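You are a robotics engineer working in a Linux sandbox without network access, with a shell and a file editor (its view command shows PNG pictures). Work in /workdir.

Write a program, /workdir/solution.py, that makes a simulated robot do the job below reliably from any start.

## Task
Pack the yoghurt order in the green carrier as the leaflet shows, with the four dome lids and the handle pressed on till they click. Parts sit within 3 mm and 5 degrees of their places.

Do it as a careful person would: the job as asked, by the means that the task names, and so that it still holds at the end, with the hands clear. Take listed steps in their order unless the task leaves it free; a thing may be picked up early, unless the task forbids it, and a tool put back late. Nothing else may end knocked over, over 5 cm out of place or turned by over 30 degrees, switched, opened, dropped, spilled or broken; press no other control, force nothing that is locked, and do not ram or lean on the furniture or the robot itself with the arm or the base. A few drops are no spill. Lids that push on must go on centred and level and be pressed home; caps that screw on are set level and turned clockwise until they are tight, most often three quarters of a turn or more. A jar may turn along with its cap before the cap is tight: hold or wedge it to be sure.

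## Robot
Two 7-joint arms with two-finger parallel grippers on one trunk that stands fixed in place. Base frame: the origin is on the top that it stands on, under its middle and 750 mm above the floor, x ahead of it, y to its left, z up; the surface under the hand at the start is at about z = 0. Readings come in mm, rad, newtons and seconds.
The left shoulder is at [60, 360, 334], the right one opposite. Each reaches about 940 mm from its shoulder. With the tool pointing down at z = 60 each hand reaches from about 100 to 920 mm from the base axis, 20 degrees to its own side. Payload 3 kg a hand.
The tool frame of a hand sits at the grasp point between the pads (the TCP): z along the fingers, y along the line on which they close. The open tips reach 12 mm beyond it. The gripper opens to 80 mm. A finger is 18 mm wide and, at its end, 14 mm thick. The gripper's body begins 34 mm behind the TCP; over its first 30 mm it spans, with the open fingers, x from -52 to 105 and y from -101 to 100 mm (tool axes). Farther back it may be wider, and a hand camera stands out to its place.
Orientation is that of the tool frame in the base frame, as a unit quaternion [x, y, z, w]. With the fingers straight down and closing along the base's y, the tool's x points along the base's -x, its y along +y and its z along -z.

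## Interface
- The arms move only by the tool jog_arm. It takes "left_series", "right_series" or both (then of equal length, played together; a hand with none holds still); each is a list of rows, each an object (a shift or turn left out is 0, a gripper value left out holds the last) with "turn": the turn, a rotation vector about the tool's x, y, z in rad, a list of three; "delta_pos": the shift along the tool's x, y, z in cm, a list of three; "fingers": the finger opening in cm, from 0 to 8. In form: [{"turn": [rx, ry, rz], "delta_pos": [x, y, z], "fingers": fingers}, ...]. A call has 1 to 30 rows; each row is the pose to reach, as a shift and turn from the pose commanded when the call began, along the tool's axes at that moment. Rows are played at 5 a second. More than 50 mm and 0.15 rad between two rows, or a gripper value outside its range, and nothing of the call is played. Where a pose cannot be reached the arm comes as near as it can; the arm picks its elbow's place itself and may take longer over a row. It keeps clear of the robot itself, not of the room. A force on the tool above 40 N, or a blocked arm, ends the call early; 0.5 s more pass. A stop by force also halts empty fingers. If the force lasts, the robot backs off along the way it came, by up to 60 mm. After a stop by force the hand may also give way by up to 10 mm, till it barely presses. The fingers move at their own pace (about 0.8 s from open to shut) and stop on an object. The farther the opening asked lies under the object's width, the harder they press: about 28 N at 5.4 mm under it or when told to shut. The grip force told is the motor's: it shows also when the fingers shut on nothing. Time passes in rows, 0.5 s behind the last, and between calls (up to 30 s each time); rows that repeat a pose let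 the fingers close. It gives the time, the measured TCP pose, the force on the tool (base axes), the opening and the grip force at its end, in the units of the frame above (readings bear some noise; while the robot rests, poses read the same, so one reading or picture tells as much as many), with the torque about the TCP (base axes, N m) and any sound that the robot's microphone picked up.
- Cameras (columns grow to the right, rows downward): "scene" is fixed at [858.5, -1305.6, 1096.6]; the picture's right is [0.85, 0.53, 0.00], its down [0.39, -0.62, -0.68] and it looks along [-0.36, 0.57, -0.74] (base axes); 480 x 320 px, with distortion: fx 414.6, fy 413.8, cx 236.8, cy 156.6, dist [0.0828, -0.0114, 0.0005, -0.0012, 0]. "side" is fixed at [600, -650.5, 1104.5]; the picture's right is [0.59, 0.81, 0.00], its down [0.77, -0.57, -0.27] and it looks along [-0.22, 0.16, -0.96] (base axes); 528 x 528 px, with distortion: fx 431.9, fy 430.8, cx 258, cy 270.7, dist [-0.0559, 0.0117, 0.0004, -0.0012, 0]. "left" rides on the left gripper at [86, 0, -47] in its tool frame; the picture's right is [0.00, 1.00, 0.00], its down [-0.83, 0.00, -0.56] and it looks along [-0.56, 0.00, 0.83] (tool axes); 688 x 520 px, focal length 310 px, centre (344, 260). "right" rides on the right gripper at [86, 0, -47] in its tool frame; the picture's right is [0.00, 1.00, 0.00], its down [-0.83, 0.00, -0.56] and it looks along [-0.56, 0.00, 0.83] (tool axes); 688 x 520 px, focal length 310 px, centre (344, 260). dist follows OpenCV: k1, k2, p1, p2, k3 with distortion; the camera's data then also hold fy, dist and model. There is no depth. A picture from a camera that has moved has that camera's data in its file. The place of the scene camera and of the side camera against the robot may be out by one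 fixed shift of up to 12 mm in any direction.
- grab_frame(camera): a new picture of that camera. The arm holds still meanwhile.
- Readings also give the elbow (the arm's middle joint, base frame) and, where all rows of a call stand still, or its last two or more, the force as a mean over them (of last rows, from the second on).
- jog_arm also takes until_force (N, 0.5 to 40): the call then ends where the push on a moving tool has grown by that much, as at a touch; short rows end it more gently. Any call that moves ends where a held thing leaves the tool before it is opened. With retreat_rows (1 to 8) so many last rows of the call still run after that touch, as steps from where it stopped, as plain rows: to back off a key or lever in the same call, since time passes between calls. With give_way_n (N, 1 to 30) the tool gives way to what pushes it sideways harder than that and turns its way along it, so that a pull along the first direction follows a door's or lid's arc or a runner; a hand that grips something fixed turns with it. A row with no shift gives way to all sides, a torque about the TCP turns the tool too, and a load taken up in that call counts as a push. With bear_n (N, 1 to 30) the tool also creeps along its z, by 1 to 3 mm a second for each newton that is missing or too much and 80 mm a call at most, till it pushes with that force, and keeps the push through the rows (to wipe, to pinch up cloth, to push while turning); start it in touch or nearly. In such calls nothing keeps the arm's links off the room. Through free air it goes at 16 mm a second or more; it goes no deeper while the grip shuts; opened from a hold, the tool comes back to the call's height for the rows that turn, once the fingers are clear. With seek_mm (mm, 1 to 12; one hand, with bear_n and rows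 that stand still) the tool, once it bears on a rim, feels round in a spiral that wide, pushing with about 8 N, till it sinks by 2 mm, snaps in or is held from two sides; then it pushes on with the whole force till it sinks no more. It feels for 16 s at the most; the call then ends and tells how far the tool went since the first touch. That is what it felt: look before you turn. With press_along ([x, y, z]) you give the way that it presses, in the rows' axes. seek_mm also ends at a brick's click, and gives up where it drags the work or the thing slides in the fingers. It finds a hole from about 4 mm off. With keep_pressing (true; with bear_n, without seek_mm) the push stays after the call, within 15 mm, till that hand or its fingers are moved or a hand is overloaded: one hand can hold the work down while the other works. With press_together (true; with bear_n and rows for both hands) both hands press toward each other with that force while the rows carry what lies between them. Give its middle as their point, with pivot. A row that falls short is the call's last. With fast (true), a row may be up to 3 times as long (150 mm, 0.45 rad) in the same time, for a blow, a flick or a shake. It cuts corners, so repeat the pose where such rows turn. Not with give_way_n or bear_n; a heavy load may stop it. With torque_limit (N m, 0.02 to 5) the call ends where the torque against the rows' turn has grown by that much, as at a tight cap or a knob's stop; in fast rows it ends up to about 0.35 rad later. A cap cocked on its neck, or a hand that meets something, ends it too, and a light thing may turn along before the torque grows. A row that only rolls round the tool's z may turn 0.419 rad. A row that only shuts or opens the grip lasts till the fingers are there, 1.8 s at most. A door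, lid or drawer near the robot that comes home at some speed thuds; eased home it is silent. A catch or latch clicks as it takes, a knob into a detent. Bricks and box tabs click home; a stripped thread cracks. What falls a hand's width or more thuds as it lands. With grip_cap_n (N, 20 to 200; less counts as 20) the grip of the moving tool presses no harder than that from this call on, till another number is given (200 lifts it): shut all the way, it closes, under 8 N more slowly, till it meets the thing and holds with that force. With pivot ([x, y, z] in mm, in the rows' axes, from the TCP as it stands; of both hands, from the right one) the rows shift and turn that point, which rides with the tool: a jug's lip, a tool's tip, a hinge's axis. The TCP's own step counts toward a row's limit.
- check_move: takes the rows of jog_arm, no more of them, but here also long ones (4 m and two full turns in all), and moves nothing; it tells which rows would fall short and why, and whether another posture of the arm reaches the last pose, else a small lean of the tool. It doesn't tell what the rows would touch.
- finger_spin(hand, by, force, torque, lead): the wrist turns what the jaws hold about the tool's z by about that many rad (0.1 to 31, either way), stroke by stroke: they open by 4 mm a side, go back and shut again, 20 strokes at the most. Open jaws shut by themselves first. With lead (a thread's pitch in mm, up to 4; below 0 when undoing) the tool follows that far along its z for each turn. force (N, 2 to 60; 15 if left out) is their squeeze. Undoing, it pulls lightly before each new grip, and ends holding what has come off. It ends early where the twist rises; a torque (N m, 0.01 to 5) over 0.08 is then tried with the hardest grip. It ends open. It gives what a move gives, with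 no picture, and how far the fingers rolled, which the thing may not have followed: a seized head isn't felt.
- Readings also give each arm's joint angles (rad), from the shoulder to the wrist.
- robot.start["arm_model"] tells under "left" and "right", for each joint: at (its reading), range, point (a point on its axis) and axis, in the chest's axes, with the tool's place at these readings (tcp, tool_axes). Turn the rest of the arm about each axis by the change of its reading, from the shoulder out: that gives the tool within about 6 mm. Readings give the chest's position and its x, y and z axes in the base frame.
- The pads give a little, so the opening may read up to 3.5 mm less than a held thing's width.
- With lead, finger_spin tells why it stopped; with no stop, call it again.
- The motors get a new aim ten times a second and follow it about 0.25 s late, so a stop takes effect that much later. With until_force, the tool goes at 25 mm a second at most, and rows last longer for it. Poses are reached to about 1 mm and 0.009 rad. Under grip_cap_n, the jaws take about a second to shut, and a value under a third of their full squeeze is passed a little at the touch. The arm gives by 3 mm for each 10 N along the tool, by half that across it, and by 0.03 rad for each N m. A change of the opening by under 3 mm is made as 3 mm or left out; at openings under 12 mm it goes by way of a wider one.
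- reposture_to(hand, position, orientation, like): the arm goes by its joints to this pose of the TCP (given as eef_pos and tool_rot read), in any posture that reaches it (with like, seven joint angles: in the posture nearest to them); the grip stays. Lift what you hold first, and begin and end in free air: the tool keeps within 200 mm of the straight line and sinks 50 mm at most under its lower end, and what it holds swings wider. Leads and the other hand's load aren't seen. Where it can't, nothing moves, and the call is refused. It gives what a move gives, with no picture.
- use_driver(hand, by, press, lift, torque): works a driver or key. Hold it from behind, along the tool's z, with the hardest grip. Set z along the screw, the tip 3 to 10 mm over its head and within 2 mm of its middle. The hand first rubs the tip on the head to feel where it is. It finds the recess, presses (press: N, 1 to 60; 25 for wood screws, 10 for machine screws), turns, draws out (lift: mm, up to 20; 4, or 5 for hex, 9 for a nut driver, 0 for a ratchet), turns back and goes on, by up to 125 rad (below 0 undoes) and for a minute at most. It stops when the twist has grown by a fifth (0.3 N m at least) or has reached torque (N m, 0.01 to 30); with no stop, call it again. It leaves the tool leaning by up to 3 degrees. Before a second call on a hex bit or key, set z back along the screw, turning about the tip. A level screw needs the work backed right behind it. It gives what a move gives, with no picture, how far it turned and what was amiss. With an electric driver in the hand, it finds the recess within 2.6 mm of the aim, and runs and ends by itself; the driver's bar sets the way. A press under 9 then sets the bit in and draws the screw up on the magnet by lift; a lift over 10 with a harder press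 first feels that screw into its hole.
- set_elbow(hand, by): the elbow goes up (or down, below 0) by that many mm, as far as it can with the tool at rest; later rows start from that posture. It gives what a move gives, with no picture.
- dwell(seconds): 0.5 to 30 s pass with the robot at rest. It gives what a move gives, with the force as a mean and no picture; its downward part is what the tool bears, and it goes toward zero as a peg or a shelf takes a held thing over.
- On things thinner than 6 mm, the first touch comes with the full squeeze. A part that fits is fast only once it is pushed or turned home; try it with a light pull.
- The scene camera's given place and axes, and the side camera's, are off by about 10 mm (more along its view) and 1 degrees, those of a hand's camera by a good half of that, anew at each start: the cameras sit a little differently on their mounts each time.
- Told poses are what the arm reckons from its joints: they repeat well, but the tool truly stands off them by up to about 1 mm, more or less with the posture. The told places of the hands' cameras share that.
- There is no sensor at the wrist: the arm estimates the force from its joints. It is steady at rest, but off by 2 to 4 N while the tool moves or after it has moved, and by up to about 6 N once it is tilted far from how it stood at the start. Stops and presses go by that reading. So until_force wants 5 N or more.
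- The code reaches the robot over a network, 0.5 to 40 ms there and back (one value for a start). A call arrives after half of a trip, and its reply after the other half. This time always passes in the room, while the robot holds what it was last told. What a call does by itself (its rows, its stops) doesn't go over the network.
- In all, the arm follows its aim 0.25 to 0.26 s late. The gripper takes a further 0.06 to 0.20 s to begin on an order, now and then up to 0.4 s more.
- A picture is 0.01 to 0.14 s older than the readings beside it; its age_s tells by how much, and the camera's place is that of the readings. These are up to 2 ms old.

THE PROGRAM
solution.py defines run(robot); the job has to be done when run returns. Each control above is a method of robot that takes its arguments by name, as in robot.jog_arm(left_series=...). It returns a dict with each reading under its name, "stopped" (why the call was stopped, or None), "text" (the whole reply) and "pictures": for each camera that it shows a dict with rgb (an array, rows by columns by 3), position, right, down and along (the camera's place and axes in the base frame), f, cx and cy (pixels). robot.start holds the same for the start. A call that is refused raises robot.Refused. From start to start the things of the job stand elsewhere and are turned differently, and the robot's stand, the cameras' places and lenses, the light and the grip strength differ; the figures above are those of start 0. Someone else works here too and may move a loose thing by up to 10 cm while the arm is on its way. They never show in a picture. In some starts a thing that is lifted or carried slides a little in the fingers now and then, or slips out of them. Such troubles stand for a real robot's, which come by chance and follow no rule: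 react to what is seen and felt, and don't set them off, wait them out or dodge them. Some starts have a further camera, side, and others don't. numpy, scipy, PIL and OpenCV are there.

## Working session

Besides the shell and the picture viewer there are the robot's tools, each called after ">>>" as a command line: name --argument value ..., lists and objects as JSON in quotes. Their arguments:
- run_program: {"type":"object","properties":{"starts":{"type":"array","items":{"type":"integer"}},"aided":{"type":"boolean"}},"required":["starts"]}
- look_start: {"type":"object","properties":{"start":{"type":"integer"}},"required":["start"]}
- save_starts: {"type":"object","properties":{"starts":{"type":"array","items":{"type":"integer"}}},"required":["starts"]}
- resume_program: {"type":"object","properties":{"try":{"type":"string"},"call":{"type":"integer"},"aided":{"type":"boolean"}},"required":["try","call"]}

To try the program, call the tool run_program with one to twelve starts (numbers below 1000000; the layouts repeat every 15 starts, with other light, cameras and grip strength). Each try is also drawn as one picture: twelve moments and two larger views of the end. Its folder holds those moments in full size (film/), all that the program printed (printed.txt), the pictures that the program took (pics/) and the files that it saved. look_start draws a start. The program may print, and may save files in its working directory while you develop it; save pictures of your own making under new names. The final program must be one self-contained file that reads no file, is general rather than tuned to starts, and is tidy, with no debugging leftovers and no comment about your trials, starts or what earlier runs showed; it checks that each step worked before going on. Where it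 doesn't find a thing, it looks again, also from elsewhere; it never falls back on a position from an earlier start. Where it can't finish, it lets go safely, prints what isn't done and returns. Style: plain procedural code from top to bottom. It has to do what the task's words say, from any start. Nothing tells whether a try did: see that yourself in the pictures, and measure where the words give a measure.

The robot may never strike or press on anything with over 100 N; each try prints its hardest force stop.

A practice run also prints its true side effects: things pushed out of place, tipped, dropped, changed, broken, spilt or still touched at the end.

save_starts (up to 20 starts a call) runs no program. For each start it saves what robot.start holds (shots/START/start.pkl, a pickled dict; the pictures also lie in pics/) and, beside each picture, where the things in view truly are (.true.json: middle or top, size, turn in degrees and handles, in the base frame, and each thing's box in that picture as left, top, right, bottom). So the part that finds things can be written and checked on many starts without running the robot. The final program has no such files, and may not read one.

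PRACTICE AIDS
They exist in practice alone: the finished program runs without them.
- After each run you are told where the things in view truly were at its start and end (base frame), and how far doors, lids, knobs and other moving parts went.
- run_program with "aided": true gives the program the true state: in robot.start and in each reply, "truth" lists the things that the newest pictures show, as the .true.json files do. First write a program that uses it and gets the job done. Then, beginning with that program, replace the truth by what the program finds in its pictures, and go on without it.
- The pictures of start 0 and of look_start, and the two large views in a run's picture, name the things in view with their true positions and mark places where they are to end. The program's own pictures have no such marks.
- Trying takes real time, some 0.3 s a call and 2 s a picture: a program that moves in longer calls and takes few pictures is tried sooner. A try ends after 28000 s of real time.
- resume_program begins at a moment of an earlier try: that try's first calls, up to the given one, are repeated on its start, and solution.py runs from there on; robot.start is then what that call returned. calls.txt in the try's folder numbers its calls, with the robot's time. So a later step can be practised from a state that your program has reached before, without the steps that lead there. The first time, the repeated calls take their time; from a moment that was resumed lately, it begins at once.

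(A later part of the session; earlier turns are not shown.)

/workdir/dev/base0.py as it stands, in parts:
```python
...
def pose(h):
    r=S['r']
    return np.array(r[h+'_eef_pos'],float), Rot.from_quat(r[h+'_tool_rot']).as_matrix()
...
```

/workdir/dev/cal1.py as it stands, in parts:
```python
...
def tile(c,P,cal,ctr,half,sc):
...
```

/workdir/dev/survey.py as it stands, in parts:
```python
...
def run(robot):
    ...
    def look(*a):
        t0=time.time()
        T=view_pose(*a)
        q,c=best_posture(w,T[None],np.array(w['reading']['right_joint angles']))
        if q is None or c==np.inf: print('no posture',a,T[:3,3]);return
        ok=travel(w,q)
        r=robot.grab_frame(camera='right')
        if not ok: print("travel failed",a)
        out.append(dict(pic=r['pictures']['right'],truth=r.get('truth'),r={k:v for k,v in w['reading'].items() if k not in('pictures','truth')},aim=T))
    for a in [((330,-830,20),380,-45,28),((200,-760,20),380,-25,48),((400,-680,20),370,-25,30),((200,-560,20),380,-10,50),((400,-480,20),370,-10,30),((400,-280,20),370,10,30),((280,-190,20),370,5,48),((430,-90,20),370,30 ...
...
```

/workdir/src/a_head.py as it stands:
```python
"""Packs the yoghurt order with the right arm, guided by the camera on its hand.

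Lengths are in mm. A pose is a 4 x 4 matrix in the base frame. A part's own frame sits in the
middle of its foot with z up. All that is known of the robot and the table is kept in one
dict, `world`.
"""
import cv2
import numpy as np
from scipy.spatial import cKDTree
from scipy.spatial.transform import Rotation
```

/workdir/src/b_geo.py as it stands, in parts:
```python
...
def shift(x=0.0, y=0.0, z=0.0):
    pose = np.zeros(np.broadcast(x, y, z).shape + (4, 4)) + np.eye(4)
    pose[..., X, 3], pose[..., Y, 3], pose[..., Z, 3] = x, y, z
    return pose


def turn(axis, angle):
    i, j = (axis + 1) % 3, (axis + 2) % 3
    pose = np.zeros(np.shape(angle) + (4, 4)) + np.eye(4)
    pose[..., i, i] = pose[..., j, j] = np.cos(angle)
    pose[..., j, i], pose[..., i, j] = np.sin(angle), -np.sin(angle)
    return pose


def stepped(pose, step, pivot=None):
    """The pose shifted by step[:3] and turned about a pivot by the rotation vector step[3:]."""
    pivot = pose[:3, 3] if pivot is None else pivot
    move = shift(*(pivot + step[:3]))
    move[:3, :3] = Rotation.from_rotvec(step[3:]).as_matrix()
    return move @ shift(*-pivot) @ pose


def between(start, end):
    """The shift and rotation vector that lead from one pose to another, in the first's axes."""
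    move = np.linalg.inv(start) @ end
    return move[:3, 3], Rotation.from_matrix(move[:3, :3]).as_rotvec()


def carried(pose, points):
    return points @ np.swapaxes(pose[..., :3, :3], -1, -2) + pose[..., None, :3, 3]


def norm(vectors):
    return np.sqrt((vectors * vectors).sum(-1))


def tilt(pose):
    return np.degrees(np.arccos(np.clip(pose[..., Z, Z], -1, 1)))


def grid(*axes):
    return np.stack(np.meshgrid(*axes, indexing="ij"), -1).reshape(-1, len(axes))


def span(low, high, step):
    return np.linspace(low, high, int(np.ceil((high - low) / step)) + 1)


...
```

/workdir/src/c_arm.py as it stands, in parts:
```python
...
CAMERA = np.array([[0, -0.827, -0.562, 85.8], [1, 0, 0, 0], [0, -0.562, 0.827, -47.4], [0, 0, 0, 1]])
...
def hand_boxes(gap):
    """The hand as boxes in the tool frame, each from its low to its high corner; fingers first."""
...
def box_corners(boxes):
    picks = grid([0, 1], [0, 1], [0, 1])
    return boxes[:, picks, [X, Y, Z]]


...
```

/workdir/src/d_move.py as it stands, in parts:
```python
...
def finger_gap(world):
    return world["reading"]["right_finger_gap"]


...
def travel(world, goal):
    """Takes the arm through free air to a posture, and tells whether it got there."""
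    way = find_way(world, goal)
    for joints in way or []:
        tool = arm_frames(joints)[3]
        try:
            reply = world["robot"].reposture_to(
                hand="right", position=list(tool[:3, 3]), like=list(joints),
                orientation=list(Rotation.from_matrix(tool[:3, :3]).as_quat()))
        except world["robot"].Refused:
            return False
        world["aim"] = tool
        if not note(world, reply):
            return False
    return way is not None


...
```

View /workdir/pics/m.png

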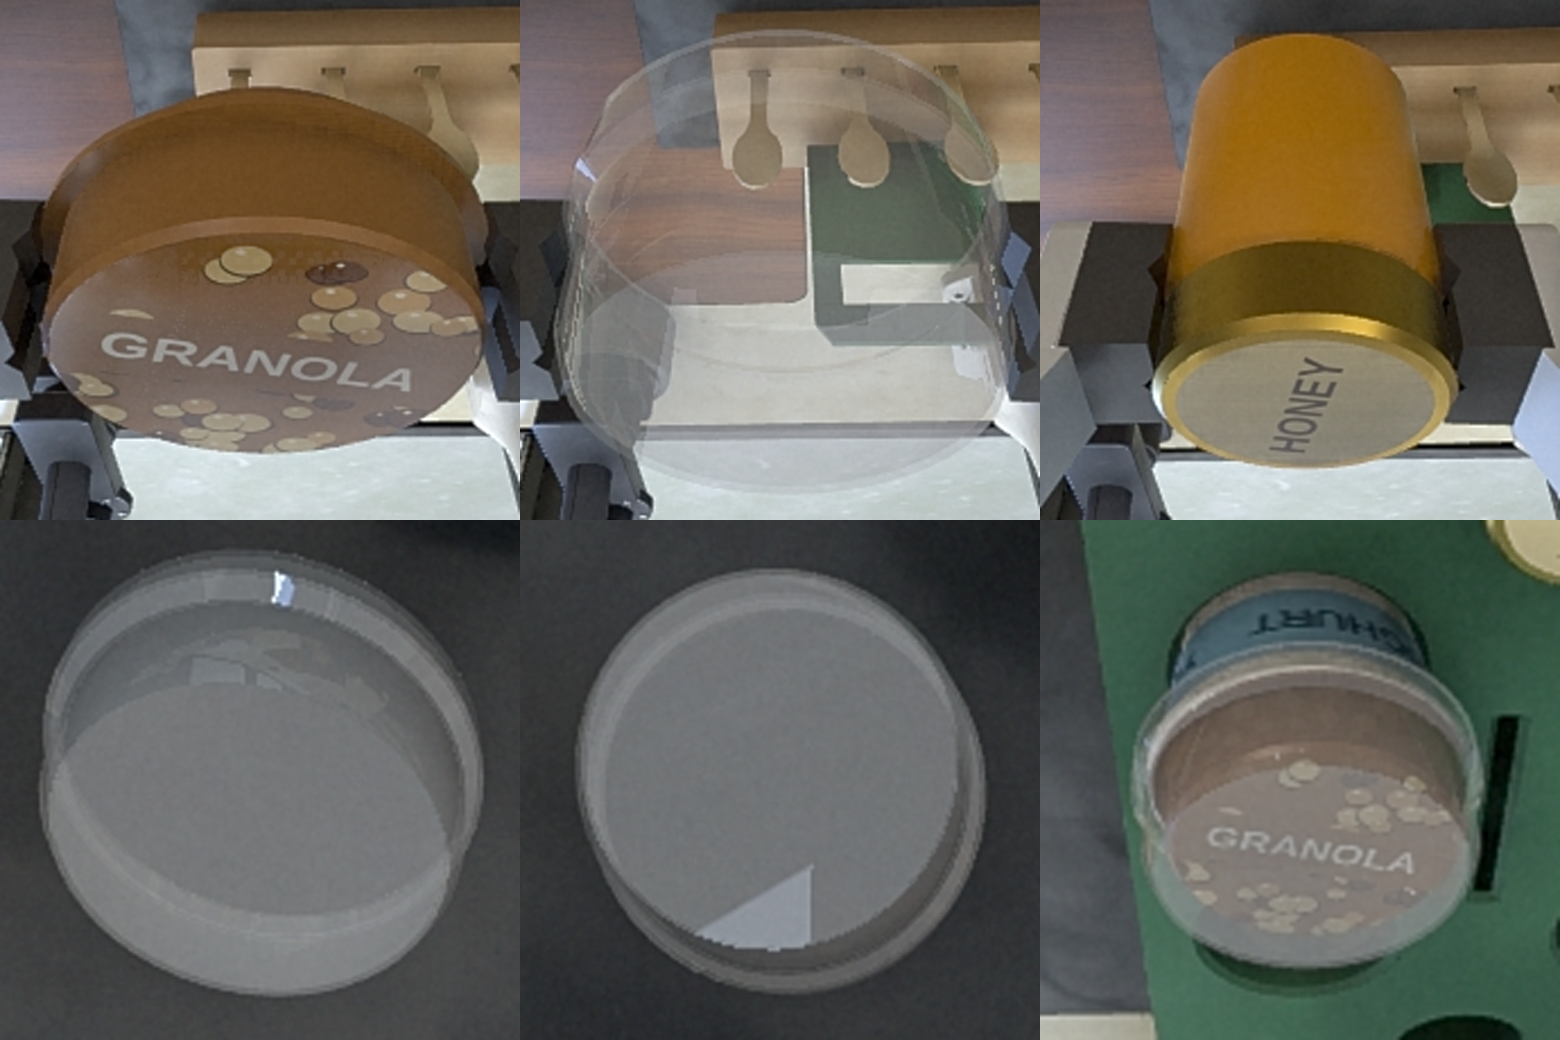

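```bash
cd /workdir; sed -i 's/^from scipy.spatial import cKDTree/from scipy.spatial import ConvexHull, cKDTree/' src/a_head.py
cat > src/e_shape.py <<'E'
# ---------------------------------------------------------------- shapes of the things

MAT_TOP = 8.0

# Round parts: the outline as (radius, height) from foot to top, and the circles that show as edges.
PROFILES = {
    "pot": [(21, 0), (27, 57), (29, 57), (29, 60)],
    "berry": [(23.5, 0), (23.5, 7), (28.5, 7), (28.5, 9), (25, 9), (25, 21.6)],
    "lid": [(31.5, 0), (31.5, 7), (28.5, 10), (28.2, 22.5)],
    "honey": [(17, 0), (17, 35), (16.4, 35), (16.4, 45)],
}
RINGS = {
    "pot": [(21, 0), (24.5, 33), (26.6, 53), (29, 57), (29, 60), (26, 60)],
    "berry": [(28.5, 7), (28.5, 9), (25, 21.6)],
    "lid": [(31.5, 0), (31.5, 7), (28.2, 7), (28.2, 22.5)],
    "honey": [(17, 0), (17, 35), (16.4, 44), (14, 45)],
}
PROFILES["granola"], RINGS["granola"] = PROFILES["berry"], RINGS["berry"]

# Flat parts stand in their x-z plane: thickness, and outlines that run with the part on their left.
BOWL = np.radians(np.linspace(-69, 249, 19))
PLATES = {
    "spoon": (2.0, [np.vstack([[4.25, 0], np.c_[12 * np.cos(BOWL), 82 + 18 * np.sin(BOWL)], [-4.25, 0]])]),
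    "handle": (4.0, [np.array([[30, 0], [30, 26], [50, 26], [50, 130], [40, 140], [-40, 140],
                               [-50, 130], [-50, 26], [-30, 26], [-30, 0.0]]),
                     np.array([[36, 100], [-36, 100], [-36, 122], [36, 122.0]])]),
}

# Blocks: length, width, height, and their openings as (x, y, radius) or (x, y, half length, half width).
POT_POCKETS = [(45 * i, 45 * j) for i in (1, -1) for j in (1, -1)]
HONEY_POCKETS = [(101, 0), (-101, 0)]
SPOON_SLOTS = [(101 * i, 55 * j) for i in (1, -1) for j in (1, -1)]
RACK_SPOONS = [(x, -30) for x in (-75, -25, 25, 75)]
BLOCKS = {
    "carrier": (250, 170, 34, [(*p, 25.1) for p in POT_POCKETS] + [(*p, 17.7) for p in HONEY_POCKETS]
                + [(*p, 5.3, 1.7) for p in SPOON_SLOTS] + [(0, 0, 30.4, 2.25)]),
    "rack": (200, 96, 30, []),
}
CHAMFER = 1.6


def height(kind):
    if kind in PROFILES:
        return PROFILES[kind][-1][1]
    return BLOCKS[kind][2] if kind in BLOCKS else PLATES[kind][1][0][:, 1].max()


def centre(thing):
    return (thing["pose"] @ [0, 0, height(thing["kind"]) / 2, 1])[:3]


def circle(x, y, z, radius, count):
    """Points on a level circle, and its direction at each."""
    a = np.arange(count) * 2 * np.pi / count
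    return (np.c_[x + radius * np.cos(a), y + radius * np.sin(a), z + 0 * a], np.c_[-np.sin(a), np.cos(a), 0 * a])


def line(start, end, step):
    count = max(round(norm(end - start) / step), 1)
    share = (np.arange(count)[:, None] + 0.5) / count
    return start + share * (end - start), (end - start) / norm(end - start) + 0 * share


def joined(pieces):
    return tuple(np.concatenate(column) for column in zip(*pieces))


def polygon(corners, step):
    return joined([line(a, b, step) for a, b in zip(corners, np.roll(corners, -1, 0))])


def rectangle(x, y, z, a, b, step):
    return polygon(np.array([[x + a, y + b, z], [x - a, y + b, z], [x - a, y - b, z], [x + a, y - b, z]], float), step)


def edges(kind, eye):
    """Points on the edges that show from an eye, and the edges' directions; all in the thing's frame."""
    if kind in BLOCKS:
        length, width, top, openings = BLOCKS[kind]
        return joined([rectangle(0, 0, top, length / 2, width / 2, 8)] + [
            circle(x, y, top - CHAMFER, size[0], 24) if len(size) == 1 else rectangle(x, y, top - CHAMFER, *size, 5)
            for x, y, *size in openings])
    if kind in PLATES:
        thickness, outlines = PLATES[kind]
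        points, ways = joined([polygon(np.insert(o, Y, 0, 1), 3 if kind == "spoon" else 6) for o in outlines])
        side_shows = np.sign((np.cross([0, 1, 0], ways) * (eye - points)).sum(1))
        points[:, Y] = -side_shows * np.sign(eye[Y]) * thickness / 2
        return points, ways
    pieces = [circle(0, 0, z, r, 36) for r, z in RINGS[kind]]
    profile = PROFILES[kind]
    for (r0, z0), (r1, z1) in zip(profile, profile[1:]):
        reach = r0 + (r1 - r0) / max(z1 - z0, 1e-6) * (eye[Z] - z0)
        if z1 - z0 > 5 and abs(reach) < norm(eye[:2]):
            for a in np.arctan2(eye[Y], eye[X]) + np.arccos(reach / norm(eye[:2])) * np.array([1, -1]):
                out = np.array([np.cos(a), np.sin(a), 0])
                pieces.append(line(r0 * out + [0, 0, z0], r1 * out + [0, 0, z1], 3.5))
    points, ways = joined(pieces)
    shown = faces_eye(kind, points, eye) | (kind == "lid")
    return points[shown], ways[shown]


def faces_eye(kind, points, eye):
    """Which points of a round part its own body does not hide."""
    rays = (eye - points) / norm(eye - points)[:, None]
    probes = points + np.array([1.5, 3, 6, 10, 15, 21, 28, 36, 46, 58])[:, None, None] * rays
    radii, levels = np.transpose(PROFILES[kind])
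    solid = np.interp(probes[..., Z], levels, radii, left=0, right=0)
    return (norm(probes[..., :2]) > solid - 0.5).all(0)


def surface(kind):
    """Points all over a thing's surface, in its frame."""
    if kind in BLOCKS:
        length, width, top, _ = BLOCKS[kind]
        return np.vstack([grid(span(-length / 2, length / 2, 11), span(-width / 2, width / 2, 11), [top])]
                         + [rectangle(0, 0, z, length / 2, width / 2, 8)[0] for z in span(0, top, 12)])
    if kind in PLATES:
        thickness, outlines = PLATES[kind]
        sheets = [np.insert(outlines[0] * [s, 1], Y, y, 1) for s in ((1, 0.7, 0.4, 0.1) if kind == "handle" else (1,))
                  for y in (thickness / 2, -thickness / 2)]
        return np.vstack([polygon(sheet, 6)[0] for sheet in sheets])
    radii, levels = np.transpose(PROFILES[kind])
    bands = [(np.interp(z, levels, radii), z) for z in span(0, levels[-1], 11)[1:-1]]
    tops = [(r, levels[-1]) for r in span(0, radii[-1], 11)[:-1]]
    return np.vstack([circle(0, 0, z, r, int(r) + 2)[0] for r, z in PROFILES[kind] + bands + tops])


def hull_planes(points):
    return np.unique(ConvexHull(points).equations.round(3), axis=0)


KINDS = [*PROFILES, *PLATES, *BLOCKS]
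SURFACES = {kind: surface(kind) for kind in KINDS}
HULLS = {kind: hull_planes(np.vstack([circle(0, 0, z, r + 0.5, 12)[0] for r, z in PROFILES[kind]])
                           if kind in PROFILES else SURFACES[kind]) for kind in KINDS}


E
cat > src/f_fit.py <<'E'
# ---------------------------------------------------------------- pictures, and fitting shapes to them


def make_view(picture, gap):
    """A picture of the hand camera with its edge map and the tool's pose."""
    told = shift(*picture["position"])
    told[:3, :3] = Rotation.from_matrix(np.c_[picture["right"], picture["down"], picture["along"]]).as_matrix()
    colour = cv2.GaussianBlur(picture["rgb"].astype(np.float32), (0, 0), 0.7)
    across, down = cv2.Sobel(np.sqrt(colour + 8), -1, 1, 0), cv2.Sobel(np.sqrt(colour + 8), -1, 0, 1)
    tensor = np.dstack([(across * across).sum(2), (across * down).sum(2), (down * down).sum(2)])
    tensor /= np.percentile(tensor[..., 0] + tensor[..., 2], 35) + 0.1
    lens = picture["f"], np.array([picture["cx"], picture["cy"]]) - 0.5
    view = dict(rgb=picture["rgb"], colour=colour, tensor=tensor, lens=lens, tool=told @ np.linalg.inv(CAMERA))
    free = np.zeros(colour.shape[:2], np.uint8)
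    free[4:-4, 4:-4] = 1
    for corners in box_corners(hand_boxes(gap)[:6]):
        outline = cv2.convexHull(pixels(view, carried(np.linalg.inv(CAMERA), corners)).astype(np.int32))
        cv2.fillConvexPoly(free, outline, 0)
    view["free"] = cv2.erode(free, np.ones((13, 13), np.uint8), borderValue=1)
    return view


def look(world):
    return make_view(world["robot"].grab_frame(camera="right")["pictures"]["right"], finger_gap(world))


def camera_pose(world, view):
    return view["tool"] @ world["mount"]


def pixels(view, seen):
    focal, middle = view["lens"]
    return focal * seen[..., :2] / np.maximum(seen[..., 2:], 1) + middle


def project(world, view, points):
    return pixels(view, carried(np.linalg.inv(camera_pose(world, view)), points))


def sample(image, places, how=cv2.INTER_LINEAR):
    """An image's values at a table of pixel places; zero outside."""
    return cv2.remap(image, np.clip(places, -9, 9999).astype(np.float32), None, how)


def in_sight(world, view, points, others):
    """Which points lie in the picture and behind neither the fingers nor other things."""
    shown = sample(view["free"], project(world, view, points)[None], cv2.INTER_NEAREST)[0] > 0
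    eye = camera_pose(world, view)[:3, 3]
    for other in others:
        if other["kind"] != "lid":
            planes = HULLS[other["kind"]] @ np.linalg.inv(other["pose"])
            start, rate = points @ planes[:, :3].T + planes[:, 3], (eye - points) @ planes[:, :3].T
            cut = -start / np.where(np.abs(rate) < 1e-9, 1e-9, rate)
            enters, leaves = np.where(rate < 0, cut, 0).max(1), np.where(rate >= 0, cut, 1).min(1)
            shown &= np.maximum(enters, 0) >= leaves
    return shown


def measure(world, view, thing, others, reach):
    """For each edge point in sight: the picture's edges across it, and how motions shift it.

    The first is a table of edge strength (0 to 1) in quarter pixels, up to reach pixels to both
    sides. The second is in pixels for each step of the thing (6) and of the camera (6).
    """
    camera = camera_pose(world, view)
    points, ways = edges(thing["kind"], (np.linalg.inv(thing["pose"]) @ camera)[:3, 3])
    points, ways = carried(thing["pose"], points), ways @ thing["pose"][:3, :3].T
    shown = in_sight(world, view, points, others)
    if shown.sum() < 8:
        return np.zeros((0, 8 * reach + 1)), np.zeros((0, 12))
    points, ways = points[shown], ways[shown]
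    seen = carried(np.linalg.inv(camera), points)
    places = pixels(view, seen)
    normals = (project(world, view, points + ways / 10) - places) @ [[0, 1], [-1, 0]]
    normals /= norm(normals)[:, None] + 1e-9
    offsets = np.arange(-4 * reach - 1, 4 * reach + 2) / 4
    tensor = sample(view["tensor"], places[:, None] + offsets[:, None] * normals[:, None], cv2.INTER_LANCZOS4)
    u, v = normals[:, :1], normals[:, 1:]
    energy = u * u * tensor[..., 0] + 2 * u * v * tensor[..., 1] + v * v * tensor[..., 2]
    total = np.maximum(tensor[..., 0] + tensor[..., 2], 0)
    strength = np.maximum(4 * energy - 3 * total, 0) / (total + 6) * (0.7 + 0.3 * total / (total + 150))
    peaks = (energy[:, 1:-1] > energy[:, :-2]) & (energy[:, 1:-1] >= energy[:, 2:])
    pull = np.c_[normals, -(normals * seen[:, :2]).sum(1) / seen[:, Z]] * view["lens"][0] / seen[:, 2:]
    outside = pull @ camera[:3, :3].T
    slopes = np.c_[outside, np.cross(points - centre(thing), outside), -pull, -np.cross(seen, pull)]
    return np.minimum(strength[:, 1:-1], 1) * peaks, slopes


def smeared(table, width):
    """Each entry raised to the best of its neighbours along the row, the farther ones counting less."""
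    best = table.copy()
    for step in range(1, min(int(10 * width), table.shape[1])):
        fade = np.exp(-0.5 * (step / 4 / width) ** 2)
        np.maximum(best[:, step:], fade * table[:, :-step], out=best[:, step:])
        np.maximum(best[:, :-step], fade * table[:, step:], out=best[:, :-step])
    return best


def fit(world, thing, views, spread, axes=np.eye(3), others=None, mount_spread=(0,) * 6):
    """The thing moved to where its edges best meet those in the views, with a score from 0 to 1.

    spread tells how far its pose may be off along and about the axes (mm, degrees), and
    mount_spread the same for the camera on the hand, which is corrected as well.
    """
    others = [t for t in (world["things"] if others is None else others)
              if t is not thing and norm(centre(t) - centre(thing)) < 260]
    thing = dict(thing, score=0.0, points=0)
    basis = np.diag(np.r_[spread, mount_spread] * np.tile(np.repeat([1, np.pi / 180], 3), 2))
    basis[:3], basis[3:6] = axes @ basis[:3], axes @ basis[3:6]
    basis = basis[:, basis.any(0)]
    taken = np.zeros(basis.shape[1])
    for scale, width in ((1, 0), (0.4, 0), (0.15, 0), (0, 1.2), (0, 0.8), (0, 0.6)):
        reach = 3
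        if scale:
            slopes = joined([measure(world, view, thing, others, 1) for view in views])[1] @ basis
            reach += int(min(2.5 * scale * norm(slopes).mean(), 45)) if len(slopes) else 0
        table, slopes = joined([measure(world, view, thing, others, reach) for view in views])
        if len(table) == 0:
            return thing
        if scale:
            step = coarse_step(world["random"], table, slopes @ basis, taken, scale)
        else:
            step = fine_step(table, slopes @ basis, taken, width)
        taken += step
        thing["pose"] = stepped(thing["pose"], basis[:6] @ step, centre(thing))
        world["mount"] = world["mount"] @ stepped(np.eye(4), basis[6:] @ step)
    table = joined([measure(world, view, thing, others, 3) for view in views])[0]
    return dict(thing, score=smeared(table, 0.8)[:, 12].sum() / (len(table) + 4), points=len(table))


def coarse_step(random, table, slopes, taken, scale):
    """Tries many steps at random, closing in on the one that brings most edge points onto edges."""
    rows = random.permutation(len(table))[:260]
    table, slopes = table[rows], slopes[rows]
    middle = table.shape[1] // 2
    mean, cover = np.zeros(len(taken)), scale ** 2 * np.eye(len(taken))
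    for _ in range(5):
        width = np.sqrt(((slopes @ cover) * slopes).sum(1).mean()) / 5 + 0.6
        wide = np.pad(smeared(table, min(width, 3)), ((0, 0), (1, 1)))
        steps = random.multivariate_normal(mean, 1.3 * cover + 1e-6 * np.eye(len(taken)), 700)
        columns = np.clip(4 * steps @ slopes.T + middle + 1.5, 0, wide.shape[1] - 1).astype(int)
        gain = wide[np.arange(len(wide)), columns].mean(1) - 0.006 * norm(taken + steps) ** 2
        best = steps[np.argsort(-gain)[:25]]
        mean, cover = best[:8].mean(0), np.atleast_2d(np.cov(best.T))
    return mean


def fine_step(table, slopes, taken, width):
    """A least-squares step that takes each edge point to its nearest good edge."""
    offsets = (np.arange(table.shape[1]) - table.shape[1] // 2) / 4
    step = np.zeros(len(taken))
    for _ in range(3):
        fits = table * np.exp(-0.5 * ((offsets - (slopes @ step)[:, None]) / width) ** 2)
        weighted = slopes.T * fits.max(1)
        step = np.linalg.solve(weighted @ slopes + np.eye(len(taken)), weighted @ offsets[fits.argmax(1)] - taken)
    return step


E
cat > src/g_find.py <<'E'
# ---------------------------------------------------------------- finding things

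CELL = 2.0
MAP_X, MAP_Y = np.arange(40, 700, CELL), np.arange(-1100, 150, CELL)


def hue_is(colour, name):
    """Which of the RGB values have a part's colour."""
    red, green, blue = np.moveaxis(colour + 4.0, -1, 0)
    if name == "green":
        return (green > 1.25 * red) & (green > 1.05 * blue)
    if name == "blue":
        return (blue > 1.45 * red) & (green > 1.22 * red)
    if name == "purple":
        return (red > 1.2 * green) & (blue > 1.15 * green)
    if name == "amber":
        return (red > 1.1 * green) & (green > 1.9 * blue)
    return (red > 1.1 * green) & (green > 1.05 * blue)


def from_above(world, views, level, feature):
    """The mean over the views of a feature of the table's map, with all taken to lie at one level."""
    points = grid(MAP_X, MAP_Y, [level]).reshape(len(MAP_X), len(MAP_Y), 3)
    total, count = 0, 0.3
    for view in views:
        places = project(world, view, points)
        eye = camera_pose(world, view)[:3, 3]
        valid = sample(view["free"], places) * (norm(points - eye) < 1.75 * (eye[Z] - level))
        total, count = total + valid * feature(sample(view["colour"], places)), count + valid
    return total / count


def edge_directions(colour):
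    """Edges as complex numbers: twice their normal's angle, with a length from 0 to 1."""
    root = np.sqrt(colour + 8)
    slope = cv2.Sobel(root, -1, 0, 1) + 1j * cv2.Sobel(root, -1, 1, 0)
    return (slope ** 2).sum(2) / ((np.abs(slope) ** 2).sum(2) + 2.5)


def peaks(score, count, apart):
    """Places and values of the highest peaks of a map."""
    score = score.astype(np.float32)
    top = score >= cv2.dilate(score, np.ones((int(2 * apart / CELL) + 1,) * 2, np.uint8))
    i, j = np.nonzero(top & (score > 1e-3))
    order = np.argsort(-score[i, j])[:count]
    return [(MAP_X[i[k]], MAP_Y[j[k]], score[i[k], j[k]]) for k in order]


def search(image, points, values, yaws, count, apart=20):
    """Poses (x, y, yaw) where a pattern of points with values best matches a map.

    A complex map and values hold edge directions, which turn with the pattern.
    """
    half = int(norm(points[:, :2]).max() / CELL) + 5
    scores = []
    for yaw in yaws:
        cells = np.round(carried(turn(Z, yaw), points)[:, :2] / CELL).astype(int) + half
        pattern = np.zeros((2 * half + 1,) * 2, complex)
        np.add.at(pattern, tuple(cells.T), values * (np.exp(2j * yaw) if np.iscomplexobj(values) else 1))
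        scores.append(sum(
            cv2.filter2D(part(image).astype(np.float32), -1, cv2.GaussianBlur(part(pattern).copy(), (0, 0), 0.9),
                         borderType=cv2.BORDER_CONSTANT) for part in (np.real, np.imag)[:1 + np.iscomplexobj(values)]))
    turned = np.take(yaws, np.argmax(scores, 0))
    return [(x, y, turned[np.searchsorted(MAP_X, x), np.searchsorted(MAP_Y, y)])
            for x, y, _ in peaks(np.max(scores, 0), count, apart)]


def directions(ways):
    return -(ways[:, X] + 1j * ways[:, Y]) ** 2


def rough_carrier(world, views):
    """The carrier, as the green top with its pockets."""
    length, width, top, openings = BLOCKS["carrier"]
    green = from_above(world, views, MAT_TOP + top, lambda colour: hue_is(colour, "green"))
    points = grid(span(-141, 141, CELL), span(-101, 101, CELL), [0])
    values = np.where((np.abs(points[:, :2]) < [length / 2, width / 2]).all(1), 1.0, -1.0)
    for x, y, radius in openings[:6]:
        values[norm(points[:, :2] - [x, y]) < radius] = 0
    for x, y, yaw in search(green, points, values, np.radians(np.arange(0, 180, 3)), 1):
        return dict(kind="carrier", pose=shift(x, y, MAT_TOP) @ turn(Z, yaw))
    return None


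E
cat > dev/off.py <<'E'
import pickle,time,sys,json,glob
for f in sorted(glob.glob('/workdir/src/[a-y]_*.py')): exec(compile(open(f).read(),f,'exec'))
np.set_printoptions(precision=2,suppress=True,linewidth=200)
cv2.setNumThreads(1)
def load(s):
    D=pickle.load(open('/workdir/data/s%d.pkl'%s,'rb'))
    V=[make_view(v['pic'],v['r']['right_finger_gap']) for v in D['views']]
    w=dict(mount=CAMERA.copy(),things=[],random=np.random.default_rng(0))
    T=json.load(open('/workdir/shots/%d/pics/000_scene.true.json'%s))['things']
    return w,V,T
def draw(w,view,things,sc=2,ctr=None,half=None,col=(255,0,0),others=()):
    rgb=(255*(view['rgb']/255.)**0.75).astype('uint8')
    if ctr is None: M=np.array([[sc,0,0],[0,sc,0.]]);size=(int(688*sc),int(520*sc))
    else:
        u=project(w,view,np.array([ctr],float))[0];M=np.array([[sc,0,half*sc-u[0]*sc],[0,sc,half*sc-u[1]*sc]]);size=(int(2*half*sc),)*2
    im=cv2.warpAffine(rgb,M,size,flags=cv2.INTER_CUBIC)
    for t in things:
        P=carried(t['pose'],edges(t['kind'],(np.linalg.inv(t['pose'])@camera_pose(w,view))[:3,3])[0])
        P=P[in_sight(w,view,P,[o for o in others if o is not t])]
        if len(P)==0: continue
        for u in project(w,view,P):
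            u=M@np.r_[u,1]
            if np.abs(u).max()<5000: cv2.circle(im,(int(round(u[0]*16)),int(round(u[1]*16))),12,col,-1,cv2.LINE_AA,4)
    return im
def sheet(ims,n,f='/workdir/pics/m.png'):
    ims=list(ims)
    while len(ims)%n: ims.append(ims[0]*0)
    cv2.imwrite(f,np.vstack([np.hstack(ims[i:i+n]) for i in range(0,len(ims),n)])[...,::-1])
def yaw_of(P): return np.degrees(np.arctan2(P[1,0],P[0,0]))
E
cat > dev/t5.py <<'E'
exec(open('dev/off.py').read())
out={}
for s in range(15):
    w,V,T=load(s);t0=time.time()
    c=rough_carrier(w,V[:8]);t1=time.time()
    tr=[t for t in T if 'carrier' in t['name']][0]
    e=lambda c:np.r_[c['pose'][:3,3]-[*tr['centre'][:2],8],(yaw_of(c['pose'])-tr['yaw']+90)%180-90]
    e0=e(c)
    c=fit(w,c,V[8:9],[8,8,6,0,0,2]);e1=e(c);s1=c['score']
    for k in (1,.3):
        c=fit(w,c,V[2:],np.array([6,6,3,0,0,1])*k,mount_spread=np.array([4,4,4,.5,.5,.5])*k)
    a,b=between(CAMERA,w['mount'])
    print(s,e0,'%.2f'%s1,e(c),'%.2f %d'%(c['score'],c['points']),a,np.degrees(b),'%.1f %.1f'%(t1-t0,time.time()-t1))
    out[s]=(w['mount'],c)
pickle.dump(out,open('data/cal.pkl','wb'))
E
python dev/t5.py
```

```text
0 [-5.  5.  0.  0.] 0.75 [ 0.22  0.36 -0.42 -0.3 ] 0.77 2931 [-1.36  2.2   5.13] [-0.57 -0.24 -0.09] 1.0 0.6
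1 [ -5. -12.   0.  -1.] 0.71 [-0.5  -0.   -0.53 -0.02] 0.74 2886 [ 6.03  1.97 -7.16] [-0.12  0.69 -0.21] 0.9 0.6
2 [ 1.  4.  0. -1.] 0.73 [-0.12  0.15 -0.51 -0.18] 0.76 2982 [-2.01 -4.47 -9.68] [-0.67 -0.43  0.04] 0.9 0.6
3 [0. 5. 0. 1.] 0.65 [-0.2   0.28 -0.39 -0.42] 0.58 2803 [-6.18 -2.05 12.78] [-0.37 -0.06  0.25] 0.9 0.6
4 [-3. -3.  0.  0.] 0.68 [ 0.47  0.07 -0.35 -0.44] 0.73 2932 [ 0.    1.44 -5.66] [-0.56  0.46 -0.41] 0.9 0.6
5 [2. 4. 0. 0.] 0.69 [ 0.62  0.24 -0.27  0.06] 0.69 2945 [ -4.85   2.13 -11.85] [ 0.47 -0.08  0.09] 0.9 0.6
6 [ 7. -5.  0.  1.] 0.63 [ 0.62  0.84 -0.47  0.16] 0.69 2873 [ 1.84 -4.9  -4.44] [ 0.51  0.   -0.74] 0.9 0.6
7 [0. 1. 0. 1.] 0.63 [-0.81 -0.25 -0.3  -0.22] 0.63 2949 [ 3.11 -4.48  9.94] [-0.54 -0.14  0.82] 0.9 0.6
8 [-6. 12.  0.  0.] 0.68 [0.32 0.81 0.41 0.29] 0.64 2926 [-6.72  4.79 -2.03] [-0.4  -0.59  0.59] 0.9 0.6
9 [10. -2.  0.  0.] 0.67 [ 1.08  0.82 -1.07  0.22] 0.67 2965 [ 0.42 -6.77  3.59] [ 0.52  0.13 -0.05] 0.9 0.6
10 [-7.  0.  0. -2.] 0.72 [-0.54 -0.45 -0.42 -0.22] 0.74 2928 [-2.06  1.34  1.71] [-0.63  0.37 -0.11] 0.9 0.7
11 [2. 1. 0. 0.] 0.69 [-0.12 -0.28  0.01 -0.45] 0.70 2956 [ 0.37 -1.81 -7.15] [-0.12 -0.51 -0.33] 1.0 0.6
12 [-2. -7.  0.  0.] 0.61 [ 0.18 -0.17 -0.24  0.25] 0.63 2874 [3.81 1.94 5.99] [-0.09  0.23 -0.35] 0.9 0.6
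13 [8. 5. 0. 0.] 0.68 [ 0.03 -0.26 -1.66  0.25] 0.63 2998 [-5.81 -0.26 -6.51] [ 0.83 -0.17 -0.24] 0.9 0.6
14 [-6.  6.  0.  1.] 0.57 [-0.86  0.41  0.05  0.52] 0.60 3018 [ 0.95  1.67 -8.73] [-0.49 -1.02  0.16] 1.1 0.7
```

```bash
cd /workdir; cat >> src/g_find.py <<'E'
def colour_share(world, thing, views):
    """How much of the part's coloured area shows that colour in the views."""
    kind = thing["kind"]
    if kind not in COLOURS:
        return 1.0
    name, circles = COLOURS[kind]
    points = np.vstack([circle(0, 0, z, r, 24)[0] for r, z in circles])
    hits = [np.zeros(3, bool)]
    for view in views:
        eye = (np.linalg.inv(thing["pose"]) @ camera_pose(world, view))[:3, 3]
        spots = carried(thing["pose"], points)
        shown = faces_eye(kind, points, eye) & in_sight(world, view, spots, [])
        hits.append(hue_is(sample(view["colour"], project(world, view, spots)[None])[0], name)[shown])
    return np.concatenate(hits).mean()


COLOURS = {"pot": ("blue", [(25.1, 37), (26.2, 48)]), "honey": ("amber", [(17.1, 8), (17.1, 27)]),
           "berry": ("purple", [(12, 21.7), (21, 21.7)]), "granola": ("brown", [(12, 21.7), (21, 21.7)])}


def views_of(world, views, point, most=6):
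    """The views that show a point best."""
    seeing = [v for v in views if in_sight(world, v, point + np.array([[0, 0, 0], [20, 20, 0], [-20, -20, 0]]), []).all()]
    return sorted(seeing, key=lambda v: norm(camera_pose(world, v)[:3, 3] - point))[:most]


def standing_guesses(world, views, kind):
    radius, top = PROFILES[kind][-1]
    points, ways = circle(0, 0, 0, radius, 90)
    image = from_above(world, views, top + MAT_TOP - 2, edge_directions)
    return [shift(x, y, MAT_TOP - 2) for x, y, _ in search(image, points, directions(ways), [0.0], 22)]


def lying_guesses(world, views, kind):
    level = {"pot": 32, "honey": 20}[kind]
    image = from_above(world, views, level, lambda colour: hue_is(colour, COLOURS[kind][0]))
    offset = {"pot": 43, "honey": 18}[kind]
    return [[shift(x, y, level) @ turn(Z, yaw) @ turn(Y, np.radians(lean)) @ shift(z=-offset)
             for yaw in np.arange(8) * np.pi / 4 for lean in {"pot": (50, 80), "honey": (90,)}[kind]]
            for x, y, share in peaks(cv2.GaussianBlur(image, (0, 0), 4), 8, 40) if share > 0.15]


E
cat > dev/t6.py <<'E'
exec(open('dev/off.py').read())
cal=pickle.load(open('data/cal.pkl','rb'))
NAME={'pot':'yoghurt pot','berry':'berry tub','granola':'granola tub','honey':'honey portion','lid':'dome lid'}
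for s in map(int,sys.argv[1:]):
    w,V,T=load(s);w['mount'],c=cal[s];w['things']=[c];t0=time.time()
    for kind in ('pot','honey','berry','granola','lid'):
        R=[]
        for g in standing_guesses(w,V,kind):
            t=dict(kind=kind,pose=g);vs=views_of(w,V,centre(t))
            if len(vs)<2 or colour_share(w,t,vs)<.15: continue
            t=fit(w,t,vs,[4,4,3,9,9,0]);t['col']=colour_share(w,t,vs);R.append(t)
        if kind in('pot','honey'):
          for G in lying_guesses(w,V,kind):
            t=dict(kind=kind,pose=G[0]);vs=views_of(w,V,centre(t),4)
            if len(vs)<2 or any(r['score']*r['col']>.3 and norm(centre(r)-centre(t))<45 for r in R): continue
            L=[]
            for g in G:
                t=fit(w,dict(kind=kind,pose=g),vs,[6,6,4,10,10,12]);t['col']=colour_share(w,t,vs);L.append(t)
            L.sort(key=lambda t:-t['score']*t['col']);L[0]['ly']=L[1]['score'];R.append(L[0])
        R.sort(key=lambda t:-t['score']*t['col'])
        txt=''
        for t in R[:{'pot':6,'lid':8}.get(kind,4)]:
            tr=min(T,key=lambda a:norm(centre(t)-a['centre']));d=centre(t)-tr['centre']
            txt+=' | %s%.2f c%.2f '%('L' if 'ly' in t else '',t['score'],t['col'])+('e%.1f z%.1f t%d/%d'%(norm(d[:2]),d[2],tilt(t['pose']),tr['tilt']) if norm(d)<12 and tr['name']==NAME[kind] else '%s %d,%d,%d t%d'%(tr['name'][:5] if norm(d)<20 else '',*centre(t),tilt(t['pose'])))
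        print(s,kind,txt)
    print('%.1f s'%(time.time()-t0))
E
python dev/t6.py 0 4 9 10 7
```

```text
0 pot  | 0.72 c0.60 e0.3 z0.2 t0/0 | 0.68 c0.40 e0.6 z0.4 t0/0 | 0.70 c0.38 e0.6 z0.4 t0/0 | 0.74 c0.36 e0.3 z0.0 t0/0 | L0.27 c0.09 yoghu 247,-766,25 t27 | L0.33 c0.07  319,-393,23 t74
0 honey  | 0.58 c0.67 e0.5 z0.5 t1/0 | 0.58 c0.34 e1.0 z-0.7 t0/0 | L0.16 c0.35 grano 416,-279,20 t84 | L0.18 c0.28 e6.6 z-7.6 t84/0
0 berry  | 0.52 c0.92 e0.6 z-1.1 t1/0 | 0.53 c0.81 e0.6 z-0.5 t1/0
0 granola  | 0.56 c0.99 e0.5 z-0.5 t0/0 | 0.19 c0.47  535,-346,13 t0 | 0.11 c0.80  261,-128,19 t10 | 0.14 c0.43 honey 447,-115,19 t8
0 lid  | 0.54 c1.00  456,-599,17 t1 | 0.47 c1.00  405,-930,19 t5 | 0.35 c1.00  560,-589,19 t2 | 0.33 c1.00 yoghu 414,-824,22 t6 | 0.29 c1.00 e2.4 z2.8 t9/14 | 0.28 c1.00 berry 532,-173,16 t6 | 0.27 c1.00 grano 421,-266,20 t5 | 0.25 c1.00 berry 550,-419,18 t2
28.4 s
4 pot  | 0.60 c0.76 e1.3 z-0.3 t0/0 | 0.66 c0.65 e1.0 z-0.1 t0/0 | 0.65 c0.56 e0.5 z0.5 t18/19 | L0.43 c0.79 e0.4 z0.3 t81/82 | L0.24 c0.28  376,-415,24 t98 | L0.40 c0.11  335,-564,11 t70
4 honey  | 0.51 c0.55 e1.3 z0.4 t1/0 | 0.51 c0.54 e0.8 z0.4 t1/0 | L0.21 c0.31  78,-91,20 t80 | L0.16 c0.33 e3.1 z-8.6 t90/0
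4 berry  | 0.50 c0.84 e1.6 z-0.4 t1/0 | 0.48 c0.84 e0.3 z-0.3 t1/0
4 granola  | 0.59 c0.95 e1.2 z-0.3 t1/0 | 0.49 c0.93 e0.4 z-0.3 t1/0 | 0.16 c0.56  576,89,18 t9 | 0.11 c0.58  214,-93,19 t5
4 lid  | 0.49 c1.00  385,-892,16 t6 | 0.38 c1.00  494,-754,18 t1 | 0.31 c1.00  525,-853,18 t13 | 0.30 c1.00  267,-928,19 t9 | 0.29 c1.00 grano 482,-520,20 t4 | 0.29 c1.00 e0.5 z-2.4 t1/12 | 0.25 c1.00 berry 485,-376,17 t6 | 0.24 c1.00 grano 465,-50,16 t6
19.3 s
9 pot  | L0.54 c0.95 e0.7 z0.7 t52/52 | 0.62 c0.79 e2.3 z-0.3 t0/0 | 0.66 c0.62 e1.9 z-0.3 t0/0 | 0.67 c0.54 e2.4 z-0.1 t0/0 | L0.27 c0.92  348,-348,19 t69 | L0.16 c0.96  279,-357,27 t87
9 honey  | 0.60 c0.60 e2.5 z-1.6 t1/0 | 0.55 c0.47 e2.3 z-1.0 t1/0 | L0.17 c0.24 e4.6 z-10.9 t92/0 | L0.14 c0.13 grano 364,-223,19 t91
9 berry  | 0.47 c0.83 e2.0 z-1.0 t2/0 | 0.51 c0.62 e2.5 z-2.5 t13/14
9 granola  | 0.53 c0.83 e1.5 z-1.4 t1/0 | 0.54 c0.79 e2.0 z-1.4 t0/0 | 0.15 c0.17  97,-578,15 t8
9 lid  | 0.44 c1.00  302,-899,15 t5 | 0.41 c1.00  442,-864,18 t11 | 0.27 c1.00  519,-706,18 t5 | 0.26 c1.00 berry 527,-93,17 t2 | 0.26 c1.00 grano 477,-381,19 t0 | 0.25 c1.00 e1.5 z-1.1 t1/11 | 0.22 c1.00 grano 360,-212,16 t13 | 0.21 c1.00 berry 493,-214,17 t4
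15.6 s
10 pot  | 0.60 c0.81 e0.9 z-0.3 t0/0 | 0.68 c0.67 e0.4 z-0.1 t0/0 | 0.60 c0.53 e0.9 z0.8 t0/0 | 0.59 c0.53 e0.4 z0.3 t0/0 | L0.21 c0.24  289,-436,20 t40 | L0.09 c0.44  340,-503,27 t94
10 honey  | L0.39 c0.58 e0.9 z-0.4 t88/90 | L0.39 c0.37 e1.7 z-1.2 t88/90 | L0.19 c0.25 grano 370,-116,21 t91 | L0.16 c0.19 grano 334,-272,21 t83
10 berry  | 0.57 c0.87 e0.8 z-1.9 t12/14 | 0.49 c0.84 e0.9 z-0.4 t0/0
10 granola  | 0.54 c0.84 e1.4 z-0.2 t1/0 | 0.58 c0.67 e1.0 z0.3 t0/0 | 0.18 c0.84 honey 545,-226,17 t7 | 0.17 c0.68 honey 418,9,20 t12
10 lid  | 0.53 c1.00  313,-858,18 t2 | 0.50 c1.00  446,-752,17 t4 | 0.48 c1.00 e0.3 z-2.7 t4/0 | 0.38 c1.00  472,-896,17 t11 | 0.30 c1.00 berry 508,-13,17 t9 | 0.25 c1.00 grano 329,-256,16 t7 | 0.25 c1.00 grano 371,-106,17 t2 | 0.22 c1.00 berry 439,-276,18 t1
18.6 s
7 pot  | 0.59 c0.65 e1.1 z-0.3 t0/0 | 0.63 c0.50 e0.8 z-0.3 t0/0 | 0.60 c0.52 e1.0 z-0.1 t0/0 | 0.56 c0.50 e0.5 z-0.0 t0/0 | L0.24 c0.44  359,-351,18 t68 | L0.19 c0.34  409,-402,25 t100
7 honey  | 0.48 c0.62 e0.4 z-1.1 t0/0 | L0.35 c0.53 e0.1 z-1.4 t85/90 | L0.25 c0.36  363,88,16 t87 | L0.14 c0.30 grano 454,-139,22 t86
7 berry  | 0.41 c0.87 e0.2 z-0.6 t1/0 | 0.43 c0.78 e0.0 z-0.2 t1/0
7 granola  | 0.46 c0.88 e0.9 z-0.2 t0/0 | 0.46 c0.85 e0.4 z-1.6 t1/0 | 0.19 c0.82 honey 585,-122,14 t5 | 0.14 c0.30 honey 517,-48,16 t7
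7 lid  | 0.53 c1.00  414,-769,17 t4 | 0.44 c1.00  502,-744,18 t0 | 0.41 c1.00 e0.6 z-1.7 t0/0 | 0.29 c1.00 yoghu 315,-791,23 t4 | 0.22 c1.00 grano 423,-34,18 t4 | 0.21 c1.00 grano 456,-125,16 t12 | 0.18 c1.00  519,-532,21 t5 | 0.18 c1.00 berry 498,-409,17 t1
17.7 s
```

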